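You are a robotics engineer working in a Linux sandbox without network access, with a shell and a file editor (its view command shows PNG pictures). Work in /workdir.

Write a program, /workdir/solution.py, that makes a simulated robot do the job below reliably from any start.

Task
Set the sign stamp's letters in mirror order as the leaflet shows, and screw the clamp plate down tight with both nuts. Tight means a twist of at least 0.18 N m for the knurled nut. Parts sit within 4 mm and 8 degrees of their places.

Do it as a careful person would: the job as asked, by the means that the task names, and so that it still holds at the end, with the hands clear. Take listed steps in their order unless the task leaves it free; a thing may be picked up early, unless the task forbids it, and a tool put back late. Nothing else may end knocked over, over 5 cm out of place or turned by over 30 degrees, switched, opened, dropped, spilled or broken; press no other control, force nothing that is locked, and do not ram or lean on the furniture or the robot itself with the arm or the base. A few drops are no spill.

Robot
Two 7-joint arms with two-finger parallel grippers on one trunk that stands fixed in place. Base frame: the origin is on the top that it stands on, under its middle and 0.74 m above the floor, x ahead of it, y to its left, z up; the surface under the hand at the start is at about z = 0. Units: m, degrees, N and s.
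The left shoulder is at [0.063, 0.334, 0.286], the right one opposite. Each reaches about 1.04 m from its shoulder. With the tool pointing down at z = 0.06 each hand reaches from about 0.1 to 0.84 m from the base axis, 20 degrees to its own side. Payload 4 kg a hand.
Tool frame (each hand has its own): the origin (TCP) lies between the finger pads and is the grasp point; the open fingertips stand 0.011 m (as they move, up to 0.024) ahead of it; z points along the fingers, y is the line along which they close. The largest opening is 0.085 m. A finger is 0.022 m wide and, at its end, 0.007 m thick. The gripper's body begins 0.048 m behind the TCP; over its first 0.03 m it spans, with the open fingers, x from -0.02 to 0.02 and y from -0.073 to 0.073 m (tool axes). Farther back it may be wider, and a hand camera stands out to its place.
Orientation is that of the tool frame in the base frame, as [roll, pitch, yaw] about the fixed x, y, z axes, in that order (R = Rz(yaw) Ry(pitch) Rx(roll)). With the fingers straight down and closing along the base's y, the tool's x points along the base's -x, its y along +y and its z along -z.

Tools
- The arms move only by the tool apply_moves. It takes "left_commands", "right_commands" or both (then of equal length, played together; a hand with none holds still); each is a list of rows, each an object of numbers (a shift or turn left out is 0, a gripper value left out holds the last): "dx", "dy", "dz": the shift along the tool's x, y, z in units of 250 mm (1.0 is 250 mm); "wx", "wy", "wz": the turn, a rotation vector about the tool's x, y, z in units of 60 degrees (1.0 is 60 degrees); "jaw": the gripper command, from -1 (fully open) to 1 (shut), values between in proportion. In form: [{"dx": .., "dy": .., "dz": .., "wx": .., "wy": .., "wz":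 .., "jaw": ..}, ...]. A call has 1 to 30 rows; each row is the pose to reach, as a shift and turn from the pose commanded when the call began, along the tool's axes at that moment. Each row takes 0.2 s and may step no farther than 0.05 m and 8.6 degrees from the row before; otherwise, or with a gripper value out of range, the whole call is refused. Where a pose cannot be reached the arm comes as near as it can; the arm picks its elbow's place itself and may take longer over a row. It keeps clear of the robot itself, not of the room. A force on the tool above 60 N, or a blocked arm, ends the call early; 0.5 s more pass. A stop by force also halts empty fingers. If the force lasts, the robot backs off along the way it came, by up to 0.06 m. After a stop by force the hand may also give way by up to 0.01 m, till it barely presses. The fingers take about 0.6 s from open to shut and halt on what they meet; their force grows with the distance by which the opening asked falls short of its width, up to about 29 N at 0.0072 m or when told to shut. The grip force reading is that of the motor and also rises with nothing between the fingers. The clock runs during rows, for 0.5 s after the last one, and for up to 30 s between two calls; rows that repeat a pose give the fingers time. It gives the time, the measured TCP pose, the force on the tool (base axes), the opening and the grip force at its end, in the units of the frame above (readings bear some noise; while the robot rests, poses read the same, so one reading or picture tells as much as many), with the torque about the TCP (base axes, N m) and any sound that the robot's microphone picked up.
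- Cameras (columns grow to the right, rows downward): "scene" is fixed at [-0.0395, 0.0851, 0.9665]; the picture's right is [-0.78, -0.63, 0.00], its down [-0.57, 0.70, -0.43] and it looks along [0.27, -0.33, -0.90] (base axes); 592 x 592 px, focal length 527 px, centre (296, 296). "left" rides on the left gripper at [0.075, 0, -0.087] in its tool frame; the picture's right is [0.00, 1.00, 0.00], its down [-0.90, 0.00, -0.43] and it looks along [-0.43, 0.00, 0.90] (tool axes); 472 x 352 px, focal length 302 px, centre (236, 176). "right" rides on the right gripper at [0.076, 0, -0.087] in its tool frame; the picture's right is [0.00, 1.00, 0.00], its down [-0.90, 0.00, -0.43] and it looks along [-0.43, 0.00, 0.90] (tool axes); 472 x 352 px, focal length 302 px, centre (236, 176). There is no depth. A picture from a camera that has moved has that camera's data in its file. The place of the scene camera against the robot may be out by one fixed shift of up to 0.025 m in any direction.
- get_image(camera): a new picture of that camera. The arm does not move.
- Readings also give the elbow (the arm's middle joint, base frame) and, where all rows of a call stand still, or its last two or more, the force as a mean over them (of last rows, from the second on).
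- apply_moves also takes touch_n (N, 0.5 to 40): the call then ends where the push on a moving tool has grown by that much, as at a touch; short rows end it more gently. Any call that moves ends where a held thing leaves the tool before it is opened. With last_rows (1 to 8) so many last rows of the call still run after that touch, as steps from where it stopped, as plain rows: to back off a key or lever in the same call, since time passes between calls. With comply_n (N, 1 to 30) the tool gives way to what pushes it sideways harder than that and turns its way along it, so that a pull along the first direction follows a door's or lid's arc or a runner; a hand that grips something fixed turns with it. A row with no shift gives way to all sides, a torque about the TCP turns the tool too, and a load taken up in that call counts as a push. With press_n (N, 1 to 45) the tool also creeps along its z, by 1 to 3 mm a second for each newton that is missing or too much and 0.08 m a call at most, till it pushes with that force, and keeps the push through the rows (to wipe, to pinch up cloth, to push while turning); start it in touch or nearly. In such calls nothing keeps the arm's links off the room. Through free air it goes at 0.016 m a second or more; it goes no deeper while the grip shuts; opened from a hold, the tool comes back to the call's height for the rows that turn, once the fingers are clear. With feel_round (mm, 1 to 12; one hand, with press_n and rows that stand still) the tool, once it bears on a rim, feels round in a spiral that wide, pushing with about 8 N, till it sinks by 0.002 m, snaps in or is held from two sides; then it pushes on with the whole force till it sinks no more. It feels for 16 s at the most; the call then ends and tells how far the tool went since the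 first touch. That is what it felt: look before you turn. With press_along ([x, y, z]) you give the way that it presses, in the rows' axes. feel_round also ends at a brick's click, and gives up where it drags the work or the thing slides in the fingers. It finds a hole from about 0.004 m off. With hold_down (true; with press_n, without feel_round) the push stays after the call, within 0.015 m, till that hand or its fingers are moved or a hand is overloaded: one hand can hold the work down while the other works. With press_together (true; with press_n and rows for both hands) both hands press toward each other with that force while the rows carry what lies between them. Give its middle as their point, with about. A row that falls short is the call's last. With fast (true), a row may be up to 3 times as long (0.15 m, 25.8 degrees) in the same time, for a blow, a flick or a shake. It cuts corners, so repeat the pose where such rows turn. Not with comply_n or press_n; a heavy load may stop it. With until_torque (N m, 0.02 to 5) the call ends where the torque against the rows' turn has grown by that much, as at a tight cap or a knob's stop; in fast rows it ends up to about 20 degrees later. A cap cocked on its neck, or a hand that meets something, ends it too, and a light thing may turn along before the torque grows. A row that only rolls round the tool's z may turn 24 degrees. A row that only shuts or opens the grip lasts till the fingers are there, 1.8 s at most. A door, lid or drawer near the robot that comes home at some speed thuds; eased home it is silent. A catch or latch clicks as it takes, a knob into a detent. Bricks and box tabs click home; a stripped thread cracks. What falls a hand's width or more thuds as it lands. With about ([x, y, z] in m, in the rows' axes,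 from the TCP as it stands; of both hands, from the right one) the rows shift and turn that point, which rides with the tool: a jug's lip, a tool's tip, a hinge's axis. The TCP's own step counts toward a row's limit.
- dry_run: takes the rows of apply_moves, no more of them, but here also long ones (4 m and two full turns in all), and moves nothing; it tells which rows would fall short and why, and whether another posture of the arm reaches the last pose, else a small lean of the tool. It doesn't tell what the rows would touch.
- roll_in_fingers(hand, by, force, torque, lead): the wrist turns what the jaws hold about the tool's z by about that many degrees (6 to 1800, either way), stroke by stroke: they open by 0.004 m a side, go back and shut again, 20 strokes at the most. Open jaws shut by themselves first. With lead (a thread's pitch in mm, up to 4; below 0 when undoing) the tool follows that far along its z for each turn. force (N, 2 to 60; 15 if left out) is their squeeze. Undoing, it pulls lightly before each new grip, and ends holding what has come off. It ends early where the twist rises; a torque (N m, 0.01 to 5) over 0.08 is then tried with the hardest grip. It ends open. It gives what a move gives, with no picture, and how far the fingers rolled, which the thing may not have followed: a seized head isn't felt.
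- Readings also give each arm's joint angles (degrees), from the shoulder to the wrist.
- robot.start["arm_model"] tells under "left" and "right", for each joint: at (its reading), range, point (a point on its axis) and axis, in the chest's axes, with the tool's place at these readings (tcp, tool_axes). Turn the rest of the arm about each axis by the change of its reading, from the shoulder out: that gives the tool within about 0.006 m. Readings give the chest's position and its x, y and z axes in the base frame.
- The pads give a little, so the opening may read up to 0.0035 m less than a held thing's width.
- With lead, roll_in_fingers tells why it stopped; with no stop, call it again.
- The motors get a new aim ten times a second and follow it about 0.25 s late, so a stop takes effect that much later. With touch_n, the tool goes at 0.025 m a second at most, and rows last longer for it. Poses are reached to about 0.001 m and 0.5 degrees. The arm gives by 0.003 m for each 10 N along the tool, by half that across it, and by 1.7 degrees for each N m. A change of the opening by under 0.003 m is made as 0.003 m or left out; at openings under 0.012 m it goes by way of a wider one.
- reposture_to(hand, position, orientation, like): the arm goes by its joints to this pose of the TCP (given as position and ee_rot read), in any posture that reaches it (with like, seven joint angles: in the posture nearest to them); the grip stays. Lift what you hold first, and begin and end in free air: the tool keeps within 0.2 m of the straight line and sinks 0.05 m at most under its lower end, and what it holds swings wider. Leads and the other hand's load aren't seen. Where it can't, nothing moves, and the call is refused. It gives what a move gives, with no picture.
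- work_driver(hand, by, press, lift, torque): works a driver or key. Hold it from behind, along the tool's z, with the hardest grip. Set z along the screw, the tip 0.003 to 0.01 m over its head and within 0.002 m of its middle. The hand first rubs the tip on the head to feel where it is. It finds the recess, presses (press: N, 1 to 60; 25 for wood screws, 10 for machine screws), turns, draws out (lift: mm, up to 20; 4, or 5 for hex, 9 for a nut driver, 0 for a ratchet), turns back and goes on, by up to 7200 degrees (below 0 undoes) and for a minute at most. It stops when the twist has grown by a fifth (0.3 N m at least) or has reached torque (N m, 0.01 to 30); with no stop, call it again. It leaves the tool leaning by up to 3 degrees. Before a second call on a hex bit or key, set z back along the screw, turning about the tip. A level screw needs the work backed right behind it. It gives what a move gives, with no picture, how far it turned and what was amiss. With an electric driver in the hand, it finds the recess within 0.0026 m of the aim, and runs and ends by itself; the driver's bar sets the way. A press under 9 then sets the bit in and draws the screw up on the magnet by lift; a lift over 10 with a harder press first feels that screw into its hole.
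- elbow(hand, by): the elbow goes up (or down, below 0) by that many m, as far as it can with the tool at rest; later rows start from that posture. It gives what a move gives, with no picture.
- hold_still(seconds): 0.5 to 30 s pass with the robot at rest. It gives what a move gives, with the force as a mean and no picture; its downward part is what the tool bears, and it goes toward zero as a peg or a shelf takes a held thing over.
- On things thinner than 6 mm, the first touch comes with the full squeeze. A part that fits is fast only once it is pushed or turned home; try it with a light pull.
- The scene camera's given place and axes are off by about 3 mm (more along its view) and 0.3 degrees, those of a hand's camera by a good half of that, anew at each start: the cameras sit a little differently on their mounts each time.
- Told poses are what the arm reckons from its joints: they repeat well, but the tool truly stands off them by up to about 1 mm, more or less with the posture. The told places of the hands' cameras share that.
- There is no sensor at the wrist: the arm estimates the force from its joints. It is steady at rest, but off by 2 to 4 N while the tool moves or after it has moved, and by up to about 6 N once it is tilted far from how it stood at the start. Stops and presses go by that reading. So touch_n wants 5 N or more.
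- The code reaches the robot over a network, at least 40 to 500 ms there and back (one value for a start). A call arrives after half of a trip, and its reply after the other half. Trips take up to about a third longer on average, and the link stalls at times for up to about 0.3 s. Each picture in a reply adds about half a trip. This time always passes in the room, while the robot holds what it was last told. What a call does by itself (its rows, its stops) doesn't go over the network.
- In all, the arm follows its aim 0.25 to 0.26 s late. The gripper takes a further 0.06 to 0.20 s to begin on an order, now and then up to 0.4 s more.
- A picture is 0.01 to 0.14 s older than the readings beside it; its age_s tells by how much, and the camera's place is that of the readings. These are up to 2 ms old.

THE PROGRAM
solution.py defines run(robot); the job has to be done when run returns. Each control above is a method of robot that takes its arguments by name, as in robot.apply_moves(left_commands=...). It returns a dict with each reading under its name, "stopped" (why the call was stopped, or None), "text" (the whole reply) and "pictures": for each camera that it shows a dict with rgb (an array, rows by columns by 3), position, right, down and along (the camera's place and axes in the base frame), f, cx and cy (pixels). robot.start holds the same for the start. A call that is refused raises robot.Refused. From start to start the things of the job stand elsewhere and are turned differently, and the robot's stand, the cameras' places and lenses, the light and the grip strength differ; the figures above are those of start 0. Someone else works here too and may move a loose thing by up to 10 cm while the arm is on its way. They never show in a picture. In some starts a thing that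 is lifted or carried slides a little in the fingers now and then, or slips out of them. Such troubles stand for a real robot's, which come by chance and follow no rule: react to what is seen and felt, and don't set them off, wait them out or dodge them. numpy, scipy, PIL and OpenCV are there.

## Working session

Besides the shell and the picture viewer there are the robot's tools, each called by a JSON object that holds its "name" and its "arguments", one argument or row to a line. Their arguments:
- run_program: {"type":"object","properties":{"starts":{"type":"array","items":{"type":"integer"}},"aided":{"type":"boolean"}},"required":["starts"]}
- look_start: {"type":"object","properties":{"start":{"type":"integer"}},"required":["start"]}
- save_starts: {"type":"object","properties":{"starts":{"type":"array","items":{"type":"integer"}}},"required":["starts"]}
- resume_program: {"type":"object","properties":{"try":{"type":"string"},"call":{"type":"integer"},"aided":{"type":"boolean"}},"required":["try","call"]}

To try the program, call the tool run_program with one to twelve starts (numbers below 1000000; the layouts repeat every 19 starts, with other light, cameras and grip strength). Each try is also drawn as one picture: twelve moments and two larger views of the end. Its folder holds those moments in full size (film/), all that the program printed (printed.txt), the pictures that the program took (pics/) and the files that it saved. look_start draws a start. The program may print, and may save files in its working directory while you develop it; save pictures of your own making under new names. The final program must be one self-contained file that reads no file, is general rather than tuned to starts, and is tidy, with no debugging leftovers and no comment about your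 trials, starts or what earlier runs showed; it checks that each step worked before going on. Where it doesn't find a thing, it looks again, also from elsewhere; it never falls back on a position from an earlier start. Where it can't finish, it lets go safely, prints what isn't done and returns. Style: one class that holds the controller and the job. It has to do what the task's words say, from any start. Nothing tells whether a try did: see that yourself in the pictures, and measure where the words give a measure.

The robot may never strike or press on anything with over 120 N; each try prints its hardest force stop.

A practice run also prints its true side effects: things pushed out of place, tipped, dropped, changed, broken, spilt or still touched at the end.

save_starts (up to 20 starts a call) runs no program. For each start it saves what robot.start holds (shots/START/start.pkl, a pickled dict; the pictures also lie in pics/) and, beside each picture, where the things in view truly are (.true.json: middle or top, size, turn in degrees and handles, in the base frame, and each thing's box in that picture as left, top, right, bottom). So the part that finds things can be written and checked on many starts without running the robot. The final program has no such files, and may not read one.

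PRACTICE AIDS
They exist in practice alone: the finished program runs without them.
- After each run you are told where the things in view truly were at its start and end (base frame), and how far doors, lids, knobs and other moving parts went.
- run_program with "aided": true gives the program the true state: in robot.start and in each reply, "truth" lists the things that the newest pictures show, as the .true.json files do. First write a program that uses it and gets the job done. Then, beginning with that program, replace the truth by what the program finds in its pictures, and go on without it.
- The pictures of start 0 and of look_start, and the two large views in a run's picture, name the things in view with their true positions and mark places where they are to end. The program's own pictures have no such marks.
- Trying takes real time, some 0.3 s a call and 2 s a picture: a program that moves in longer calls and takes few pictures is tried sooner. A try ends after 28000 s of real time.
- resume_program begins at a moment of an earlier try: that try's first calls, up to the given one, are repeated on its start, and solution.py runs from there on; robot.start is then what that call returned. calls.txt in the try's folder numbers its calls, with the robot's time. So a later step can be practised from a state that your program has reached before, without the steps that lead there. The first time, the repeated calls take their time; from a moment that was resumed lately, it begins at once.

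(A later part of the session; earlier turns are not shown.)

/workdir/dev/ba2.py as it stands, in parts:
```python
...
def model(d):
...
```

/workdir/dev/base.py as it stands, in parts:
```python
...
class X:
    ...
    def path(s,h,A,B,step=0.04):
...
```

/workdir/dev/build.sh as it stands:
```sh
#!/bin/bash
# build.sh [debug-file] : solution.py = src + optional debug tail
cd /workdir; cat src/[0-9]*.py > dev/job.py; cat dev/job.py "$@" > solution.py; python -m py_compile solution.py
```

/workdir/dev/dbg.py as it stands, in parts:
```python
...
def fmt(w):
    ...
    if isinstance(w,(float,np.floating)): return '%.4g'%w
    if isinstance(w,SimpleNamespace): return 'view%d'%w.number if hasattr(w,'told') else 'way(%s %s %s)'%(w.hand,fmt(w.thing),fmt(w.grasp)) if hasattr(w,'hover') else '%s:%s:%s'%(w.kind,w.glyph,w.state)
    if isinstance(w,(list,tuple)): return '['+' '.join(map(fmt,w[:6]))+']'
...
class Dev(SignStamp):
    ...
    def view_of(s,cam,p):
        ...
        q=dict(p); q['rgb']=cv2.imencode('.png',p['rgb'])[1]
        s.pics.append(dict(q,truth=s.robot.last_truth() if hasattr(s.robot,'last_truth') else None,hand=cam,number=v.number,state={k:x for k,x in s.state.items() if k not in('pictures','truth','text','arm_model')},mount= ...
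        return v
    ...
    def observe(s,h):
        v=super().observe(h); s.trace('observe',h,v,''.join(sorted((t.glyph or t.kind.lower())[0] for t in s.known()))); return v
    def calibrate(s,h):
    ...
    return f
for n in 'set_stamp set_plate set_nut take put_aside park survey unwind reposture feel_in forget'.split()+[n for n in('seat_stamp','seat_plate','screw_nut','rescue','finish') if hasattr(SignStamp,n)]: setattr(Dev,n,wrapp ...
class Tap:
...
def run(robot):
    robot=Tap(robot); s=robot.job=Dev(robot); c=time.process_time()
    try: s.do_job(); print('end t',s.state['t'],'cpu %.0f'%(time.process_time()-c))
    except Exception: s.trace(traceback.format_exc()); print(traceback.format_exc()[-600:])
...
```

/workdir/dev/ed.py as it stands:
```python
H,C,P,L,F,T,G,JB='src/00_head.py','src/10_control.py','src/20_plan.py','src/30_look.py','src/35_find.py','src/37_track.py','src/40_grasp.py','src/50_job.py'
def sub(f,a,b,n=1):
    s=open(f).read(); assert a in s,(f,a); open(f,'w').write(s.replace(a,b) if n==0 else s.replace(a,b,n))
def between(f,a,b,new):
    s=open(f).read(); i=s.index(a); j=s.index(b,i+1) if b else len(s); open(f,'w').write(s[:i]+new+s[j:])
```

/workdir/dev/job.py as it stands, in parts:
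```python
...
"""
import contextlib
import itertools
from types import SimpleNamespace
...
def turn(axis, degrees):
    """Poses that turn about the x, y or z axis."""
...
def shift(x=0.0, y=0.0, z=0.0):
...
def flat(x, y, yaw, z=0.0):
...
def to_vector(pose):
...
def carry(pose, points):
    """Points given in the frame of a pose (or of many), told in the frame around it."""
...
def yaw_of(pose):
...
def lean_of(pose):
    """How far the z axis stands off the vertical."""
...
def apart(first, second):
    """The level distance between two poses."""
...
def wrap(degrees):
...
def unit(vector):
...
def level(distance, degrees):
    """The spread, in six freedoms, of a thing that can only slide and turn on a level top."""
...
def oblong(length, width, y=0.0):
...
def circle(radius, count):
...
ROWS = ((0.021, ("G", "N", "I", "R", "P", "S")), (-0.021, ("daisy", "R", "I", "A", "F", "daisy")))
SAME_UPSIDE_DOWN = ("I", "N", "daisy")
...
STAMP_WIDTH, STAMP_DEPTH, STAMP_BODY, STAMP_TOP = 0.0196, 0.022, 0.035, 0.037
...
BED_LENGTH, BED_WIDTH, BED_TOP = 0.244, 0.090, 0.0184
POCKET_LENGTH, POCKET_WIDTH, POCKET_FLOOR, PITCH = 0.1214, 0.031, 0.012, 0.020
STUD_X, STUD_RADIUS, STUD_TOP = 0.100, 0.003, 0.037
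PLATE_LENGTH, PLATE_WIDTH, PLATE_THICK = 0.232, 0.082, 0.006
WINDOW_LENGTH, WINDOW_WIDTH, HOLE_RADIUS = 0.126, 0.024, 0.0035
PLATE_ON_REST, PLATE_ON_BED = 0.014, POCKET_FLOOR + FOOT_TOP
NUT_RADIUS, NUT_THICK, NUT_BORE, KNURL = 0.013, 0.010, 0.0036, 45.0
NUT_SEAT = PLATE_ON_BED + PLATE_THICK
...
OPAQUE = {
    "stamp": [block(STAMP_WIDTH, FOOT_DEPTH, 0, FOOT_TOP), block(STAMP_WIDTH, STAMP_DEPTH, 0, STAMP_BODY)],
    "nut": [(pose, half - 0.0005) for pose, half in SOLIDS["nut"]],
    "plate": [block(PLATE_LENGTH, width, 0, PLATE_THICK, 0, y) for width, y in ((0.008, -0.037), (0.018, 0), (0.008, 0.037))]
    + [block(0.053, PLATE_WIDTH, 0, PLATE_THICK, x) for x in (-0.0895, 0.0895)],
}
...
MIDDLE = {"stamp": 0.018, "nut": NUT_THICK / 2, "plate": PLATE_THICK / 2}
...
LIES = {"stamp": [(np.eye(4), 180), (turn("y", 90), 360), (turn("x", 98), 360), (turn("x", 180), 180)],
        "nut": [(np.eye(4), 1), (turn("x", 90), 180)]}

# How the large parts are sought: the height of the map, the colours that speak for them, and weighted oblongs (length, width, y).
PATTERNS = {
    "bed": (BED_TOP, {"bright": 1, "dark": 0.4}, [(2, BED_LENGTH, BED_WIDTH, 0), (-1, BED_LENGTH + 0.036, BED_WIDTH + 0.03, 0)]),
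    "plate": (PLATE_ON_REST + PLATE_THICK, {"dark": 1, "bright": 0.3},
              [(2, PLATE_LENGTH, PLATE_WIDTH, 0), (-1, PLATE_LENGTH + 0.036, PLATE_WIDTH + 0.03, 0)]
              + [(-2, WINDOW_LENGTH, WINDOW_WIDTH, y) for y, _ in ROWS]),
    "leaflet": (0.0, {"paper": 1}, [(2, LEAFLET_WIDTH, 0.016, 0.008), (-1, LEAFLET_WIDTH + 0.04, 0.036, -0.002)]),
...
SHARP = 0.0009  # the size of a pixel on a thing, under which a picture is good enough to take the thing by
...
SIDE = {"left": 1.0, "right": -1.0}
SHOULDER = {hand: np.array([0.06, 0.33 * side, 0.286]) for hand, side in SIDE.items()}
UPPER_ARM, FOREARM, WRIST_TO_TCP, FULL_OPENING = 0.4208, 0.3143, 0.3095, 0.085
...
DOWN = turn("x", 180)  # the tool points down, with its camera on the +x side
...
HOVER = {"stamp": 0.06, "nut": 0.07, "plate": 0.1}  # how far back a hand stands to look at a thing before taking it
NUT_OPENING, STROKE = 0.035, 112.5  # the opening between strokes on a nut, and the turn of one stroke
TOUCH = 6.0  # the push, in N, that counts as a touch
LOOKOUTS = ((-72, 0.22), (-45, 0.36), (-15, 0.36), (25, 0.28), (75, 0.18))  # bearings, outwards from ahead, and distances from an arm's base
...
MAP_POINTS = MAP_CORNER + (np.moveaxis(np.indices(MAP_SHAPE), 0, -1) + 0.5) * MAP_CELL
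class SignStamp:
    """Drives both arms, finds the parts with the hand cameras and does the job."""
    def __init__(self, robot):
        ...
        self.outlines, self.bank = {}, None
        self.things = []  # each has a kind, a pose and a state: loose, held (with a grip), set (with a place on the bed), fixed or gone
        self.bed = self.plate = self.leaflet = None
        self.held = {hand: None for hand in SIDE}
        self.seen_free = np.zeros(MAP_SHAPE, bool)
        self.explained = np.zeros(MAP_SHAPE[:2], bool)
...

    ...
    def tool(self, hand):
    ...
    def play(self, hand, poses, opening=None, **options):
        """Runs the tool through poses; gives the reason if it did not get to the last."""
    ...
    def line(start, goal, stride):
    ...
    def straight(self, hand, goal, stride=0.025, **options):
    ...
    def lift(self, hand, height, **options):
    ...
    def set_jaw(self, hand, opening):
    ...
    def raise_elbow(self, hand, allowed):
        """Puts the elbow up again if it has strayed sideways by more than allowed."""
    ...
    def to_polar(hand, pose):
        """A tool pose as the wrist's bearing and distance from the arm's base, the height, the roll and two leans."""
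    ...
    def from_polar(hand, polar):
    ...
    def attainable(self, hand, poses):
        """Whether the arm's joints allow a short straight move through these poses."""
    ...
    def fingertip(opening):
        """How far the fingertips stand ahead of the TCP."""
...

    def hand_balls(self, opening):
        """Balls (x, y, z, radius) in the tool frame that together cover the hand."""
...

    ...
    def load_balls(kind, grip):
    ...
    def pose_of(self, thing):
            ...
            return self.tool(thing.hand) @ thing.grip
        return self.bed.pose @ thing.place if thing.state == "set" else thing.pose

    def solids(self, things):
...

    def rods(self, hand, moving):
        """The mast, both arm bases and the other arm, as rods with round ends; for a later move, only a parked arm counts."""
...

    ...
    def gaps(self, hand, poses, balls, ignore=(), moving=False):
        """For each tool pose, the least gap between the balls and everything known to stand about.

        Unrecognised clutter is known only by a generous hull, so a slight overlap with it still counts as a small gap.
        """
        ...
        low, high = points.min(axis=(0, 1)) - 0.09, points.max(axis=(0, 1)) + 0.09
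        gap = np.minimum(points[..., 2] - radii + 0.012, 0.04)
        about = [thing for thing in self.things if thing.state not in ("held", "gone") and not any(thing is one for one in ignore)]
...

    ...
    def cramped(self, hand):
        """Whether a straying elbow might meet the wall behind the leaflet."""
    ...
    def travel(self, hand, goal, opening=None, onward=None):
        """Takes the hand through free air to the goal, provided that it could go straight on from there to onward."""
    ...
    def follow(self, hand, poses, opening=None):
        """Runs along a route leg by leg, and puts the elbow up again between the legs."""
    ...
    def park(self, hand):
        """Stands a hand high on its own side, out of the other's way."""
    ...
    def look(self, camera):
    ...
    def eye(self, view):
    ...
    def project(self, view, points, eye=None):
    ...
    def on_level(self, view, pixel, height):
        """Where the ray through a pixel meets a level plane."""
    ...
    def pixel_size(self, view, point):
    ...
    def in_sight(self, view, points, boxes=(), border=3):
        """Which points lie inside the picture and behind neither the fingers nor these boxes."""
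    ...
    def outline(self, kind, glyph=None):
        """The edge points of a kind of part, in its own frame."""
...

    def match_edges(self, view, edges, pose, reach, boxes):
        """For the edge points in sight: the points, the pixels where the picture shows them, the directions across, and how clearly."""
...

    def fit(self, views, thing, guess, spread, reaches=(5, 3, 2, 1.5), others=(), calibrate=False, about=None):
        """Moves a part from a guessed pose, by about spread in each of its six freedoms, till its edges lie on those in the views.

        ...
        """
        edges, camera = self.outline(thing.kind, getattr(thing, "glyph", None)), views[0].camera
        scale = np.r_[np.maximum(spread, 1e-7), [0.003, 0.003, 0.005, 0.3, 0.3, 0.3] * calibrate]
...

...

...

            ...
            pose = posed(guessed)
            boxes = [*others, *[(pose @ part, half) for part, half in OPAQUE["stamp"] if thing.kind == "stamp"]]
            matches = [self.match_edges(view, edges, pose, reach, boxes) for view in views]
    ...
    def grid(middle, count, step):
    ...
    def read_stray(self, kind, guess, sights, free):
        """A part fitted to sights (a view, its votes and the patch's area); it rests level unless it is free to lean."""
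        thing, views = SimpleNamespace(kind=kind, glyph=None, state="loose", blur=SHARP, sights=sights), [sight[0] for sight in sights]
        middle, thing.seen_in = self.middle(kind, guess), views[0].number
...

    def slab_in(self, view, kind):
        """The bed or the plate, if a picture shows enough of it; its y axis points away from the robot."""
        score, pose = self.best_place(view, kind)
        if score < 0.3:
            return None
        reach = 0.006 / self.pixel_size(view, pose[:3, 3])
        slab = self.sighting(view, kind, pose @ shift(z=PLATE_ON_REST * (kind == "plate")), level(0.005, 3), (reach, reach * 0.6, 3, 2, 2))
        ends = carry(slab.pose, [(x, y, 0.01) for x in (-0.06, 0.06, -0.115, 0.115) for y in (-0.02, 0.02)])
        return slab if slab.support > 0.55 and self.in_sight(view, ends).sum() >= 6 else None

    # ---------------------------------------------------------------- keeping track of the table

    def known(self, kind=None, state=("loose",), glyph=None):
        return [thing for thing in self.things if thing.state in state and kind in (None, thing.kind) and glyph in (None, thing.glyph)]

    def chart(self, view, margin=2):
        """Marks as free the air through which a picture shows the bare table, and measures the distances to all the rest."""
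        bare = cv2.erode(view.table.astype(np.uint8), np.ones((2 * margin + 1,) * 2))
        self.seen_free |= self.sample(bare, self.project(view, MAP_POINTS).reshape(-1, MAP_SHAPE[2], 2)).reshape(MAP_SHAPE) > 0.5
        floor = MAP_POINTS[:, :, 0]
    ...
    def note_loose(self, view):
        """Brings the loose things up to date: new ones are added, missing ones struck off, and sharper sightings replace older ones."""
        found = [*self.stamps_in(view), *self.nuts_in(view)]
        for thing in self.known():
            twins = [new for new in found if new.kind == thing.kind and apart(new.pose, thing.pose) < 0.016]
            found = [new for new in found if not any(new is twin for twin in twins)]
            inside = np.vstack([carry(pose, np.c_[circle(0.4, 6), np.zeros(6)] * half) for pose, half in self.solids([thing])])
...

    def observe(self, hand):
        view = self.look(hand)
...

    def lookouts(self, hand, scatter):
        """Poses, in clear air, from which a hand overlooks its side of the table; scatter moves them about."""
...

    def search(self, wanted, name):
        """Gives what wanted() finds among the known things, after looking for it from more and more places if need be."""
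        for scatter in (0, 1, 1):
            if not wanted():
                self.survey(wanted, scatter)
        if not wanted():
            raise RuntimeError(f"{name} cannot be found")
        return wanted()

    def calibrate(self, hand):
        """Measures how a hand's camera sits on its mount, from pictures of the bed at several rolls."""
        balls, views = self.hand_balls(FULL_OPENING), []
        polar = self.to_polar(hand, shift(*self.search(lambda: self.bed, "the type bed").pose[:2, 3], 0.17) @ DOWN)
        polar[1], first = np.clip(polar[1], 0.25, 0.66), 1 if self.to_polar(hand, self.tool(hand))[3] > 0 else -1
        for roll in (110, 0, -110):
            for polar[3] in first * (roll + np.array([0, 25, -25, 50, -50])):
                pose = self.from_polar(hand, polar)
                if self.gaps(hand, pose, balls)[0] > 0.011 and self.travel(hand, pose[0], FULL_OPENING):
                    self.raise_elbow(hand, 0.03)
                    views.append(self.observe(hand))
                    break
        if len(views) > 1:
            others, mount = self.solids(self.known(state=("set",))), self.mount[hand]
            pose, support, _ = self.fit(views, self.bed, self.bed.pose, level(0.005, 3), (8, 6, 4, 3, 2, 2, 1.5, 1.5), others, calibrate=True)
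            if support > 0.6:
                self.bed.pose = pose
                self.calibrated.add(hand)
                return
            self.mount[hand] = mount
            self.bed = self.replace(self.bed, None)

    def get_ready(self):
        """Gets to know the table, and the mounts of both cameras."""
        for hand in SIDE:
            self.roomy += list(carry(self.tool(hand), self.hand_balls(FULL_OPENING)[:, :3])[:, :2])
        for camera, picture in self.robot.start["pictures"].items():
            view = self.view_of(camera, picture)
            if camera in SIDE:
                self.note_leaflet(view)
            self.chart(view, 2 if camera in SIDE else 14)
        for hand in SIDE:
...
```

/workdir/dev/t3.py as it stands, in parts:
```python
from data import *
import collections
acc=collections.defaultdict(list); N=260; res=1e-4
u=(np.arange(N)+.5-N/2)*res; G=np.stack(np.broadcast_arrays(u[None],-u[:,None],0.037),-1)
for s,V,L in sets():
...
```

View /workdir/dev/a.png

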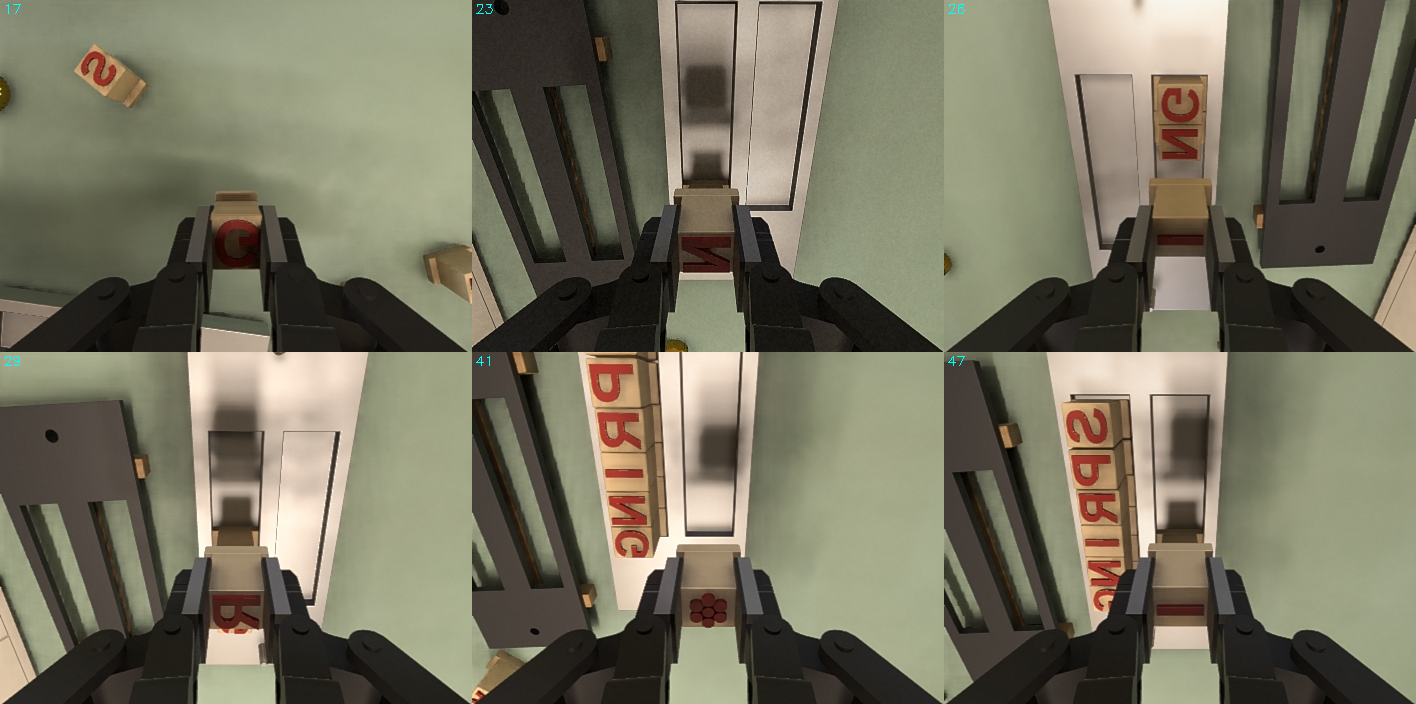

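```bash
cd /workdir && cat > dev/t14.py <<'EOF'
import sys,re,glob,os; sys.path.insert(0,'/workdir/dev')
from v import *
def cases(runs):
    for r in runs:
        V=load(r); L=open(f'runs/{r}/log.txt').read()
        for i in map(int,re.findall(r'grip view(\d+) .*\n.* bed view',L)):
            if V[i].get('truth'): yield r,V,i
def variant(J,w,h,sx,sz,sy,rot):
    l=J.held[h]; tool=J.tool(h); P=tool@l.grip; best=None
    for z in (0,.004,.008):
        g=shift(z=-z)@P
        pose,sup,n=J.fit([w],l,g,[sx,sy,sz,.2,rot,.2],(6,4,2.5,1.5),about=shift(*(carry(tool,[[0,0,.012]])[0]-tool[:3,3]))@tool)
        if best is None or sup>best[1]+.05: best=pose,sup
    l.grip=inv(tool)@best[0]; return best[1]
if __name__=='__main__':
  variants={'prior':lambda J,w,h:0,'now':lambda J,w,h:J.measure_grip(w,h)}
  for a in [(.0001,.002,.0001,.1),(.0002,.002,.0002,.2),(.0004,.002,.0003,.2),(.0002,.0005,.0002,.2),(.0002,.002,.0005,.2)]: variants[str(a)]=lambda J,w,h,a=a:variant(J,w,h,*a)
  E={k:[] for k in variants}; names=[]
  for r,V,i in cases(sys.argv[1:]):
    J,w=at(V,i); h=V[i]['hand']; l=J.held[h]; g=l.grip.copy()
    if l.kind!='stamp': continue
    T=[t for t in V[i]['truth'] if l.kind in t['name']]; B=[t for t in V[i]['truth'] if 'bed' in t['name']]
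    if not B: continue
    J.measure_bed(w); eb=np.r_[J.bed.pose[:2,3]-B[0]['centre'][:2],0]; names.append((r,i))
    for k,f in variants.items():
        l.grip=g.copy(); s=f(J,w,h)
        P=J.tool(h)@l.grip; m=carry(P,[[0,0,.0185]])[0]; tr=min(T,key=lambda x:norm(m-x['centre']))
        e=(m-tr['centre']-eb-.015*(P[:3,2]-[0,0,1]))@J.tool(h)[:3,:3]*1e3; E[k].append(np.r_[e,s])
  for k,e in E.items():
    e=np.array(e); print('%-32s'%k,len(e),'mean',e.mean(0).round(2),'sd',e.std(0).round(2),'max',abs(e).max(0).round(1),'minsup %.2f'%e[:,3].min())
EOF
python dev/t14.py 021_start5 021_start6 022_start4 022_start7 022_start10 021_start4; echo; python dev/t14.py 022_start4 022_start7 022_start10
```

```text
prior                            37 mean [-0.07 -0.07 -0.24  0.  ] sd [1.62 0.69 0.9  0.  ] max [4.7 1.8 4.5 0. ] minsup 0.00
now                              37 mean [-0.81  0.14  0.47  1.  ] sd [0.78 0.5  0.78 0.  ] max [3.9 1.3 2.7 1. ] minsup 1.00
(0.0001, 0.002, 0.0001, 0.1)     37 mean [-0.07 -0.07 -0.02  0.73] sd [1.61 0.68 1.58 0.18] max [4.7 1.8 4.  1. ] minsup 0.26
(0.0002, 0.002, 0.0002, 0.2)     37 mean [-0.09 -0.06 -0.    0.74] sd [1.59 0.6  1.55 0.19] max [4.7 1.5 4.  1. ] minsup 0.21
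(0.0004, 0.002, 0.0003, 0.2)     37 mean [-0.16 -0.    0.08  0.77] sd [1.51 0.49 1.38 0.17] max [4.8 1.4 3.9 1. ] minsup 0.31
(0.0002, 0.0005, 0.0002, 0.2)    37 mean [-0.13 -0.07  0.06  0.73] sd [1.56 0.6  1.35 0.19] max [4.8 1.5 3.9 1. ] minsup 0.18
(0.0002, 0.002, 0.0005, 0.2)     37 mean [-0.09  0.06  0.    0.77] sd [1.58 0.55 1.55 0.16] max [4.7 1.4 4.  1. ] minsup 0.27

prior                            9 mean [-0.8  -0.2  -0.09  0.  ] sd [1.24 0.68 0.5  0.  ] max [3.5 1.4 1.  0. ] minsup 0.00
now                              9 mean [-0.77  0.13  0.45  1.  ] sd [0.44 0.42 0.9  0.  ] max [1.4 1.1 2.7 1. ] minsup 1.00
(0.0001, 0.002, 0.0001, 0.1)     9 mean [-0.8  -0.17  0.54  0.74] sd [1.23 0.67 1.82 0.18] max [3.5 1.4 4.  1. ] minsup 0.34
(0.0002, 0.002, 0.0002, 0.2)     9 mean [-0.83 -0.18  0.56  0.77] sd [1.21 0.58 1.8  0.18] max [3.5 1.4 4.  1. ] minsup 0.40
(0.0004, 0.002, 0.0003, 0.2)     9 mean [-0.93 -0.15  0.65  0.79] sd [1.09 0.53 1.64 0.14] max [3.4 1.4 3.9 1. ] minsup 0.59
(0.0002, 0.0005, 0.0002, 0.2)    9 mean [-0.8  -0.18  0.51  0.78] sd [1.14 0.58 1.63 0.17] max [3.5 1.4 3.9 1. ] minsup 0.42
(0.0002, 0.002, 0.0005, 0.2)     9 mean [-0.84 -0.06  0.54  0.8 ] sd [1.2  0.64 1.79 0.14] max [3.5 1.4 4.  1. ] minsup 0.58
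```

```bash
cd /workdir && cat > dev/t15.py <<'EOF'
from t14 import *
for r,V,i in cases(sys.argv[1:]):
    J,w=at(V,i); h=V[i]['hand']; l=J.held[h]; g=l.grip.copy(); R=J.tool(h)[:3,:3]
    if l.kind!='stamp': continue
    T=[t for t in V[i]['truth'] if l.kind in t['name']]; B=[t for t in V[i]['truth'] if 'bed' in t['name']]
    def err():
        m=carry(J.tool(h)@l.grip,[[0,0,.0185]])[0]; tr=min(T,key=lambda x:norm(m-x['centre'])); return ((m-tr['centre'])@R*1e3).round(1)
    eb=lambda:(np.r_[J.bed.pose[:2,3]-B[0]['centre'][:2],0]@R*1e3).round(1)[:2]
    e0,b0=err(),eb(); J.measure_grip(w,h); J.measure_bed(w)
    print(r,i,h,l.glyph,'grip',e0,err(),'bed',b0,eb(),'mount',(to_vector(J.mount[h])*[1e3,1e3,1e3,1,1,1]).round(1),'age',V[i].get('age_s'),'j3 %.0f'%V[i]['state'][h+'_joint angles'][2], 'roll %.0f'%J.to_polar(h,J.tool(h))[3])
EOF
cd dev; python t15.py 021_start5 021_start6 022_start7
```

```text
Traceback (most recent call last):
  File "/workdir/dev/t15.py", line 2, in <module>
    for r,V,i in cases(sys.argv[1:]):
                 ~~~~~^^^^^^^^^^^^^^
  File "/workdir/dev/t14.py", line 5, in cases
    V=load(r); L=open(f'runs/{r}/log.txt').read()
                 ~~~~^^^^^^^^^^^^^^^^^^^^^
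FileNotFoundError: [Errno 2] No such file or directory: 'runs/021_start5/log.txt'
```

```bash
cd /workdir && python dev/t15.py 021_start5 021_start6 022_start7
```

```text
021_start5 20 right G grip [-0.3  0.8 -0.3] [-0.6  0.8 -0.6] bed [ 2.2 -0. ] [-0.2  0.5] mount [ 1.1  0.1  1.5  0.1 -0.1 -0.1] age 0.125 j3 6 roll -14
021_start5 23 right N grip [-0.4 -0.4 -0. ] [-1.2 -0.  -0.4] bed [ 0.4 -0.5] [-1.7 -0.3] mount [ 1.1  0.1  1.5  0.1 -0.1 -0.1] age 0.11 j3 -18 roll 166
021_start5 26 left I grip [-0.4  0.3 -4.5] [-0.3  0.2  1.2] bed [0.3 0.2] [2.3 0.1] mount [ 0.6 -0.9 -0.4 -0.2 -0.1 -0.1] age 0.129 j3 71 roll 80
021_start5 29 left R grip [2.  0.3 0.2] [-5.   1.2  1.3] bed [-2.9 -0.1] [-2.7  0.3] mount [ 0.6 -0.9 -0.4 -0.2 -0.1 -0.1] age 0.134 j3 3 roll -97
021_start5 32 left P grip [-0.5 -0.5 -0. ] [ 0.9 -0.2  0.1] bed [ 2.1 -0.4] [1.7 0.5] mount [ 0.6 -0.9 -0.4 -0.2 -0.1 -0.1] age 0.115 j3 -19 roll 86
021_start5 38 right S grip [ 0.2  0.7 -0.6] [ 0.1  0.7 -0.5] bed [1.5 0.9] [0.3 0.6] mount [ 1.1  0.1  1.5  0.1 -0.1 -0.1] age 0.115 j3 11 roll -17
021_start5 41 left daisy grip [ 1.9  0.4 -0.6] [-3.2  1.5  1.4] bed [-0.3 -0.8] [-1.4  0.1] mount [ 0.6 -0.9 -0.4 -0.2 -0.1 -0.1] age 0.117 j3 -34 roll -109
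021_start5 44 left R grip [-1.4 -0.7 -0.2] [-2.4  0.4  0.2] bed [-1.7  0.2] [-1.9  0.2] mount [ 0.6 -0.9 -0.4 -0.2 -0.1 -0.1] age 0.123 j3 -29 roll -106
021_start5 47 left I grip [-0.8 -0.2  0.8] [-3.4  0.8  1.2] bed [-2.2 -0.2] [-2.4 -0.1] mount [ 0.6 -0.9 -0.4 -0.2 -0.1 -0.1] age 0.121 j3 -31 roll -102
021_start5 50 left A grip [-0.9  0.1 -1.2] [0.5 0.2 0.4] bed [ 1.5 -0.1] [1.7 0.5] mount [ 0.6 -0.9 -0.4 -0.2 -0.1 -0.1] age 0.11 j3 19 roll 82
021_start5 51 left A grip [ 0.8 -0.   0.6] [ 0.9 -0.4 -0.1] bed [1.7 0.5] [1.4 0.4] mount [ 0.6 -0.9 -0.4 -0.2 -0.1 -0.1] age 0.114 j3 19 roll 82
021_start5 54 left F grip [0.  0.6 0.2] [1.2 0.7 0. ] bed [1.8 0.5] [1.4 1.1] mount [ 0.6 -0.9 -0.4 -0.2 -0.1 -0.1] age 0.121 j3 15 roll 86
021_start5 60 left daisy grip [1.3 0.1 0. ] [ 0.8  0.3 -0.2] bed [2.4 0.8] [1.5 0.7] mount [ 0.6 -0.9 -0.4 -0.2 -0.1 -0.1] age 0.112 j3 -4 roll 89
021_start5 61 left daisy grip [1.3 1.  0.5] [-0.3  0.9  2.4] bed [1.5 0.7] [1.7 1. ] mount [ 0.6 -0.9 -0.4 -0.2 -0.1 -0.1] age 0.138 j3 -5 roll 87
021_start5 62 left daisy grip [0.9 0.4 1.2] [1.1 0.4 1.5] bed [1.7 1. ] [2. 1.] mount [ 0.6 -0.9 -0.4 -0.2 -0.1 -0.1] age 0.135 j3 -3 roll 89
021_start5 65 left daisy grip [ 1.   0.6 -0.3] [0.6 0.4 0.7] bed [2. 1.] [1.4 0.4] mount [ 0.6 -0.9 -0.4 -0.2 -0.1 -0.1] age 0.117 j3 -0 roll 90
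021_start6 19 left G grip [ 0.2 -0.2 -0.9] [-1.2 -0.5 -0. ] bed [-0.8 -2.1] [-0.8 -1.7] mount [-0.6 -0.1  1.4  0.  -0.  -0. ] age 0.026 j3 -14 roll -44
021_start6 22 left N grip [-1.  -0.1 -1.1] [ 0.6  1.2 -0.2] bed [1.3 0.8] [1.2 1.7] mount [-0.6 -0.1  1.4  0.  -0.  -0. ] age 0.041 j3 35 roll 138
021_start6 25 left I grip [1.6 0.2 0.1] [0.8 1.1 0.3] bed [1.2 1.3] [0.4 1.3] mount [-0.6 -0.1  1.4  0.  -0.  -0. ] age 0.049 j3 35 roll 140
021_start6 28 left R grip [ 0.1 -0.4  0.5] [-2.5 -1.   1.1] bed [-1.4 -1.3] [-1.6 -0.8] mount [-0.6 -0.1  1.4  0.  -0.  -0. ] age 0.035 j3 -14 roll -39
021_start6 31 left P grip [-0.4 -0.1 -0.2] [-2.3 -0.3  0.2] bed [-1.6 -0.6] [-1.7 -0.8] mount [-0.6 -0.1  1.4  0.  -0.  -0. ] age 0.032 j3 -13 roll -37
021_start6 34 right S grip [-0.3  0.4  0.3] [-0.6  0.5  0. ] bed [-1.9 -0.9] [-0.3  0.5] mount [ 1.9  1.4  1.3  0.1  0.  -0. ] age 0.048 j3 47 roll -140
021_start6 37 right daisy grip [-0.6 -0.3 -0.2] [-1.4 -0.3  0.2] bed [ 0.5 -0.6] [-0.4 -0.5] mount [ 1.9  1.4  1.3  0.1  0.  -0. ] age 0.05 j3 -2 roll 27
021_start6 40 right R grip [-0.5 -0.1 -0.1] [-0.9 -0.   0.4] bed [-0.6 -0.6] [-0.5 -0.6] mount [ 1.9  1.4  1.3  0.1  0.  -0. ] age 0.021 j3 -3 roll 29
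021_start6 43 right I grip [-1.1 -0.5 -0.2] [-2.1 -0.6  1.2] bed [-0.6 -0.4] [-0.8 -0.5] mount [ 1.9  1.4  1.3  0.1  0.  -0. ] age 0.025 j3 -2 roll 30
021_start6 46 right A grip [-0.1 -0.1 -0.6] [-1.1  0.1  0.8] bed [-0.5 -0.7] [-0.4 -0.5] mount [ 1.9  1.4  1.3  0.1  0.  -0. ] age 0.038 j3 -2 roll 31
021_start6 49 left F grip [ 0.7 -0.6 -1.2] [-1.5 -0.8 -0.4] bed [0.1 0.4] [-1.5 -1.1] mount [-0.6 -0.1  1.4  0.  -0.  -0. ] age 0.039 j3 -23 roll -32
021_start6 52 left daisy grip [-1.6  0.1 -0.3] [-2.4 -0.6  1.4] bed [-1.9 -1.1] [-1.6 -1.3] mount [-0.6 -0.1  1.4  0.  -0.  -0. ] age 0.024 j3 -21 roll -31
022_start7 20 left G grip [-2.2 -0.6 -0.2] [ 0.6 -0.5  0.2] bed [ 1.3 -0.6] [ 1.4 -0.3] mount [ 0.5  0.2 -1.8  0.  -0.1 -0.1] age 0.026 j3 15 roll -21
022_start7 24 left N grip [ 0.1 -0.3 -0.4] [-0.5  0.3  0.2] bed [ 0.7 -0.5] [ 0.8 -0.2] mount [ 0.5  0.2 -1.8  0.  -0.1 -0.1] age 0.034 j3 14 roll -20
022_start7 27 left I grip [ 0.7 -0.1 -0.6] [-0.5 -0.3  0.2] bed [ 0.9 -0.4] [ 0.8 -0.4] mount [ 0.5  0.2 -1.8  0.  -0.1 -0.1] age 0.046 j3 15 roll -19
```

```bash
cd /workdir && cp -r src src_ctx4 && cat > /tmp/e1.py <<'EOF'
import sys; sys.path.insert(0,'/workdir/dev')
from ed import *
# ---- head
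sub(H,'import contextlib\n','import collections\nimport contextlib\n')
sub(H,'STUD_TOP = 0.100, 0.003, 0.037','STUD_TOP = 0.100, 0.037'); sub(H,'STUD_X, STUD_RADIUS, STUD_TOP','STUD_X, STUD_TOP')
sub(H,'POCKET_FLOOR, PITCH = 0.1214, 0.031, 0.012, 0.020','POCKET_FLOOR = 0.1214, 0.031, 0.012')
sub(H,'WINDOW_WIDTH, HOLE_RADIUS = 0.126, 0.024, 0.0035','WINDOW_WIDTH = 0.126, 0.024')
sub(H,'''# How the large parts are sought''','''# The axes along which a small part can be gripped, each with the height on the part at which it is gripped.
AXES = {"stamp": [((1, 0, 0), 0.029), ((0, 1, 0), 0.029), ((0, 0, 1), STAMP_TOP / 2)],
        "nut": [((x, y, 0), NUT_THICK / 2) for x, y in circle(1, 12)[:6]]}

# How the large parts are sought''')
sub(H,'''TOUCH = 6.0''','''PAD = 0.012  # how far the middle of the pads lies ahead of the TCP
TOUCH = 6.0''')
between(H,'        self.things = []','        self.seen_free','''        self.things = []  # each has a kind, a pose and a state: loose, stray (lying anyhow), held, set (in a slot), fixed or gone
        self.bed = self.plate = self.leaflet = None
        self.slots = list(self.places())
        self.held = {hand: None for hand in SIDE}
        self.spill = None  # where a thing went missing, till that place has been looked at
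        self.wary = False  # whether a thing has ever gone missing, so that parts may lie anyhow
        self.unchecked = False  # whether the bed is due for an inspection
''')
# ---- clearance
sub(P,'gap = np.minimum(points[..., 2] - radii + 0.012, 0.04)','gap = np.minimum(points[..., 2] - radii + 0.012 * (radii < 0.0135), 0.04)')
sub(P,'''Unrecognised clutter is known only by a generous hull, so a slight overlap with it still counts as a small gap.''','''The small balls, of fingertips and loads, may come down to the table. Unrecognised clutter is known only by
        a generous hull, so a slight overlap with it still counts as a small gap.''')
sub(P,'thing.place if','thing.slot.place if')
sub(P,'''    def hand_balls(''','''    def lowest_finger(self, pose, opening):
        """The height of the fingers' lowest corner at a tool pose."""
        return carry(pose, np.c_[oblong(0.022, opening + 0.014), np.full(4, self.fingertip(opening))])[:, 2].min()

    def hand_balls(''')
sub(P,'''    def rods(''','''    def opaque(self, things):
        return [(self.pose_of(thing) @ pose, half) for thing in things for pose, half in OPAQUE[thing.kind]]

    def rods(''')
# ---- fit
sub(L,'''    def match_edges(''','''    def model(self, thing):
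        """A part's edge points and the boxes that may hide them, in its own frame; the bed counts with what is set on it."""
        edges, boxes = self.outline(thing.kind, thing.glyph), OPAQUE["stamp"] if thing.kind == "stamp" else []
        for part in self.known(state=("set",)) if thing is self.bed else ():
            boxes = boxes + [(part.slot.place @ pose, half) for pose, half in OPAQUE[part.kind]]
            if part.kind == "plate":
                edges = np.vstack([edges, self.outline("plate") + PLATE_ON_BED * np.eye(16)[2]])
        return edges, boxes

    def match_edges(''')
sub(L,'edges, camera = self.outline(thing.kind, getattr(thing, "glyph", None)), views[0].camera','(edges, own_boxes), camera = self.model(thing), views[0].camera')
sub(L,'''boxes = [*others, *[(pose @ part, half) for part, half in OPAQUE["stamp"] if thing.kind == "stamp"]]''','''boxes = [*others, *[(pose @ part, half) for part, half in own_boxes]]''')
# ---- finding
sub(F,'glyph=None, state="loose", blur=SHARP, sights=sights)','glyph=None, state="stray", blur=SHARP, sights=sights)')
between(F,'    def slab_in(',None,'''    def slab_in(self, view, kind):
        """The bed or the plate, if a picture shows enough of it; its y axis points away from the robot."""
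        score, pose = self.best_place(view, kind)
        if score < 0.3:
            return None
        reach, pixel = 0.006 / self.pixel_size(view, pose[:3, 3]), self.project(view, np.r_[pose[:2, 3], PATTERNS[kind][0]])
        reaches, lies = (reach, reach * 0.6, 3, 2, 2), [(PLATE_ON_REST * (kind == "plate"), 0, 0)]
        if kind == "plate" and self.wary:
            lies += [(0, 0, 0), *itertools.product((0.015, 0.04), (-15, 0.1, 15), (-8, 0.1, 8))]
        slabs = []
        for height, roll, pitch in lies:
            middle = self.on_level(view, pixel, height + PLATE_THICK) if kind == "plate" else pose[:3, 3]
            guess = flat(*middle[:2], yaw_of(pose), height) @ turn("x", roll) @ turn("y", pitch)
            slabs.append(self.sighting(view, kind, guess, [0.005, 0.005, 0.01, 6, 4, 3] if roll else level(0.005, 3), reaches))
            slabs[-1].support -= 0.06 * bool(roll)
        slab = max(slabs, key=lambda slab: slab.support)
        ends = carry(slab.pose, [(x, y, 0.01) for x in (-0.06, 0.06, -0.115, 0.115) for y in (-0.02, 0.02)])
        return slab if slab.support > 0.55 and self.in_sight(view, ends).sum() >= 6 else None
''')
# ---- tracking
sub(T,'''    def chart(''','''    def missing(self, kind):
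        """How many parts of a kind are unaccounted for, or known only as strays."""
        needed = collections.Counter(slot.glyph for slot in self.slots if slot.kind == kind)
        return sum((needed - collections.Counter(thing.glyph for thing in self.known(kind, ("loose", "held", "set")))).values())

    def forget(self, thing):
        """Strikes off a thing that is not as it should be, so that it is sought again."""
        self.spill, self.wary = self.pose_of(thing), True
        self.unchecked |= bool(self.known(state=("set",))) and apart(self.spill, self.bed.pose) < 0.2
        thing.state = "gone"
        if thing is self.plate:
            self.plate = None

    def chart(''')
sub(T,'''        found = [*self.stamps_in(view), *self.nuts_in(view)]
''','''        found = [*self.stamps_in(view), *self.nuts_in(view)]
        for pose, half in self.solids([slab for slab in (self.bed, self.plate) if slab and slab.state != "held"]):
            found = [new for new in found if max(abs((inv(pose) @ new.pose)[:2, 3]) - half[:2]) > 0.004]
''')
between(T,'    def observe(','    def lookouts(','''    def note_strays(self, view, kind):
        """Seeks the stamps or nuts that are unaccounted for among things that lie anyhow."""
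        earlier, others = self.known(kind, ("stray",)), self.known(state=("loose", "held", "set", "fixed"))
        found = list(self.strays_in(view, kind, others, earlier)) if self.missing(kind) else []
        for old in earlier:
            middle = self.middle(kind, old.pose)
            twins = [new for new in found if norm(self.middle(kind, new.pose) - middle) < 0.02]
            if twins:
                found = [new for new in found if new is not twins[0]]
                vars(old).update(vars(twins[0]))
            elif (not self.missing(kind) or self.share(view, view.table, self.grid(middle, 3, 0.004).reshape(-1, 3)) > 0.7
                  or any(norm(self.middle(kind, thing.pose) - middle) < 0.012 for thing in self.known(kind))):
                old.state = "gone"
        self.things += found

    def observe(self, hand):
        view = self.look(hand)
        self.note_leaflet(view)
        self.note_slabs(view)
        self.note_loose(view)
        for kind in LIES if self.wary else ():
            self.note_strays(view, kind)
        self.chart(view)
        return view

''')
between(T,'    def search(','    def get_ready(','''    def search(self, wanted, name):
        """Gives what wanted() finds among the known things, after looking for it from more and more places if need be."""
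        for scatter in (0, 1, 1):
            if not wanted():
                self.survey(wanted, scatter)
                self.wary |= bool(self.calibrated) and not wanted()
        if not wanted():
            raise RuntimeError(f"{name} cannot be found")
        return wanted()

    def overlook(self, place, hands=()):
        """Takes a hand over a place at three rolls, and then the next hand; yields the hand at each stop."""
        balls = self.hand_balls(FULL_OPENING)
        far = {hand: max(norm(place[:2, 3] - SHOULDER[hand][:2]), 0.55) + 0.1 * (hand in self.parked) for hand in self.calibrated}
        for hand in hands or sorted(far, key=far.get):
            polar = self.to_polar(hand, shift(*place[:2, 3], 0.17) @ DOWN)
            polar[1], first = np.clip(polar[1], 0.25, 0.66), 1 if self.to_polar(hand, self.tool(hand))[3] > 0 else -1
            for roll in (110, 0, -110):
                for polar[3] in first * (roll + np.array([0, 25, -25, 50, -50])):
                    pose = self.from_polar(hand, polar)
                    if self.gaps(hand, pose, balls)[0] > 0.011 and self.travel(hand, pose[0], FULL_OPENING):
                        self.raise_elbow(hand, 0.03)
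                        yield hand
                        break

    def look_round(self):
        """Looks down on the place where a thing went missing, till all parts are accounted for."""
        stops, self.spill = self.overlook(self.spill), None
        for _ in range(3):
            if self.plate and all(self.missing(kind) <= len(self.known(kind, ("stray",))) for kind in LIES):
                return
            for hand in itertools.islice(stops, 1):
                self.observe(hand)

    def calibrate(self, hand):
        """Measures how a hand's camera sits on its mount, from pictures of the bed at several rolls."""
        views = [self.observe(hand) for _ in self.overlook(self.search(lambda: self.bed, "the type bed").pose, [hand])]
        if len(views) > 1:
            mount, reaches = self.mount[hand], (8, 6, 4, 3, 2, 2, 1.5, 1.5)
            pose, support, _ = self.fit(views, self.bed, self.bed.pose, level(0.005, 3), reaches, calibrate=True)
            if support > 0.6:
                self.bed.pose = pose
                self.calibrated.add(hand)
                return
            self.mount[hand] = mount
            self.bed = self.replace(self.bed, None)

''')
EOF
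python /tmp/e1.py
cat > src/40_grasp.py <<'EOF'

    # ---------------------------------------------------------------- taking things and putting them down

    @staticmethod
    def grip(height, spin, aside=0.0):
        """An upright thing's pose in the tool frame when the middle of the pads lies at this height on it."""
        return inv(shift(aside, 0, height) @ turn("z", spin) @ DOWN @ shift(z=-PAD))

    def fitting_grips(self, thing):
        """The grips in which a thing can go to its place on the bed."""
        if thing.kind == "nut":
            return [self.grip(0.0145, spin) for spin in range(0, 360, 30)]
        if thing.kind == "stamp":
            return [self.grip(0.029, spin, aside=0.004) for spin in (0, 180)]
        return [self.grip(0.001 * (thing.pose[2, 3] < 0.004), spin) for spin in (0, 180)]

    def any_grips(self, thing):
        """Grips on a stamp or nut however it lies: along a level axis, leaning or not, with the fingers clear of its floor."""
        kind, pose = thing.kind, thing.pose
        floor = pose[2, 3] - self.settled(kind, pose)[2, 3]
        clearances = (0.0015, 0.008) if kind == "stamp" and floor > 0.005 else (0.0015,)
        for (axis, height), side, lean in itertools.product(AXES[kind], (1, -1), (0, 20, -20, 35, -35, 48, -48)):
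            across, over_foot = side * pose[:3, :3] @ axis, kind == "stamp" and axis[1] and pose[2, 2] < -0.3
            if abs(across[2]) < 0.5 and not over_foot:
                ahead, tool = unit(across * across[2] - [0, 0, 1]), shift(*pose[:3, 3] + height * pose[:3, 2])
                tool[:3, :3] = np.c_[np.cross(across, ahead), across, ahead]
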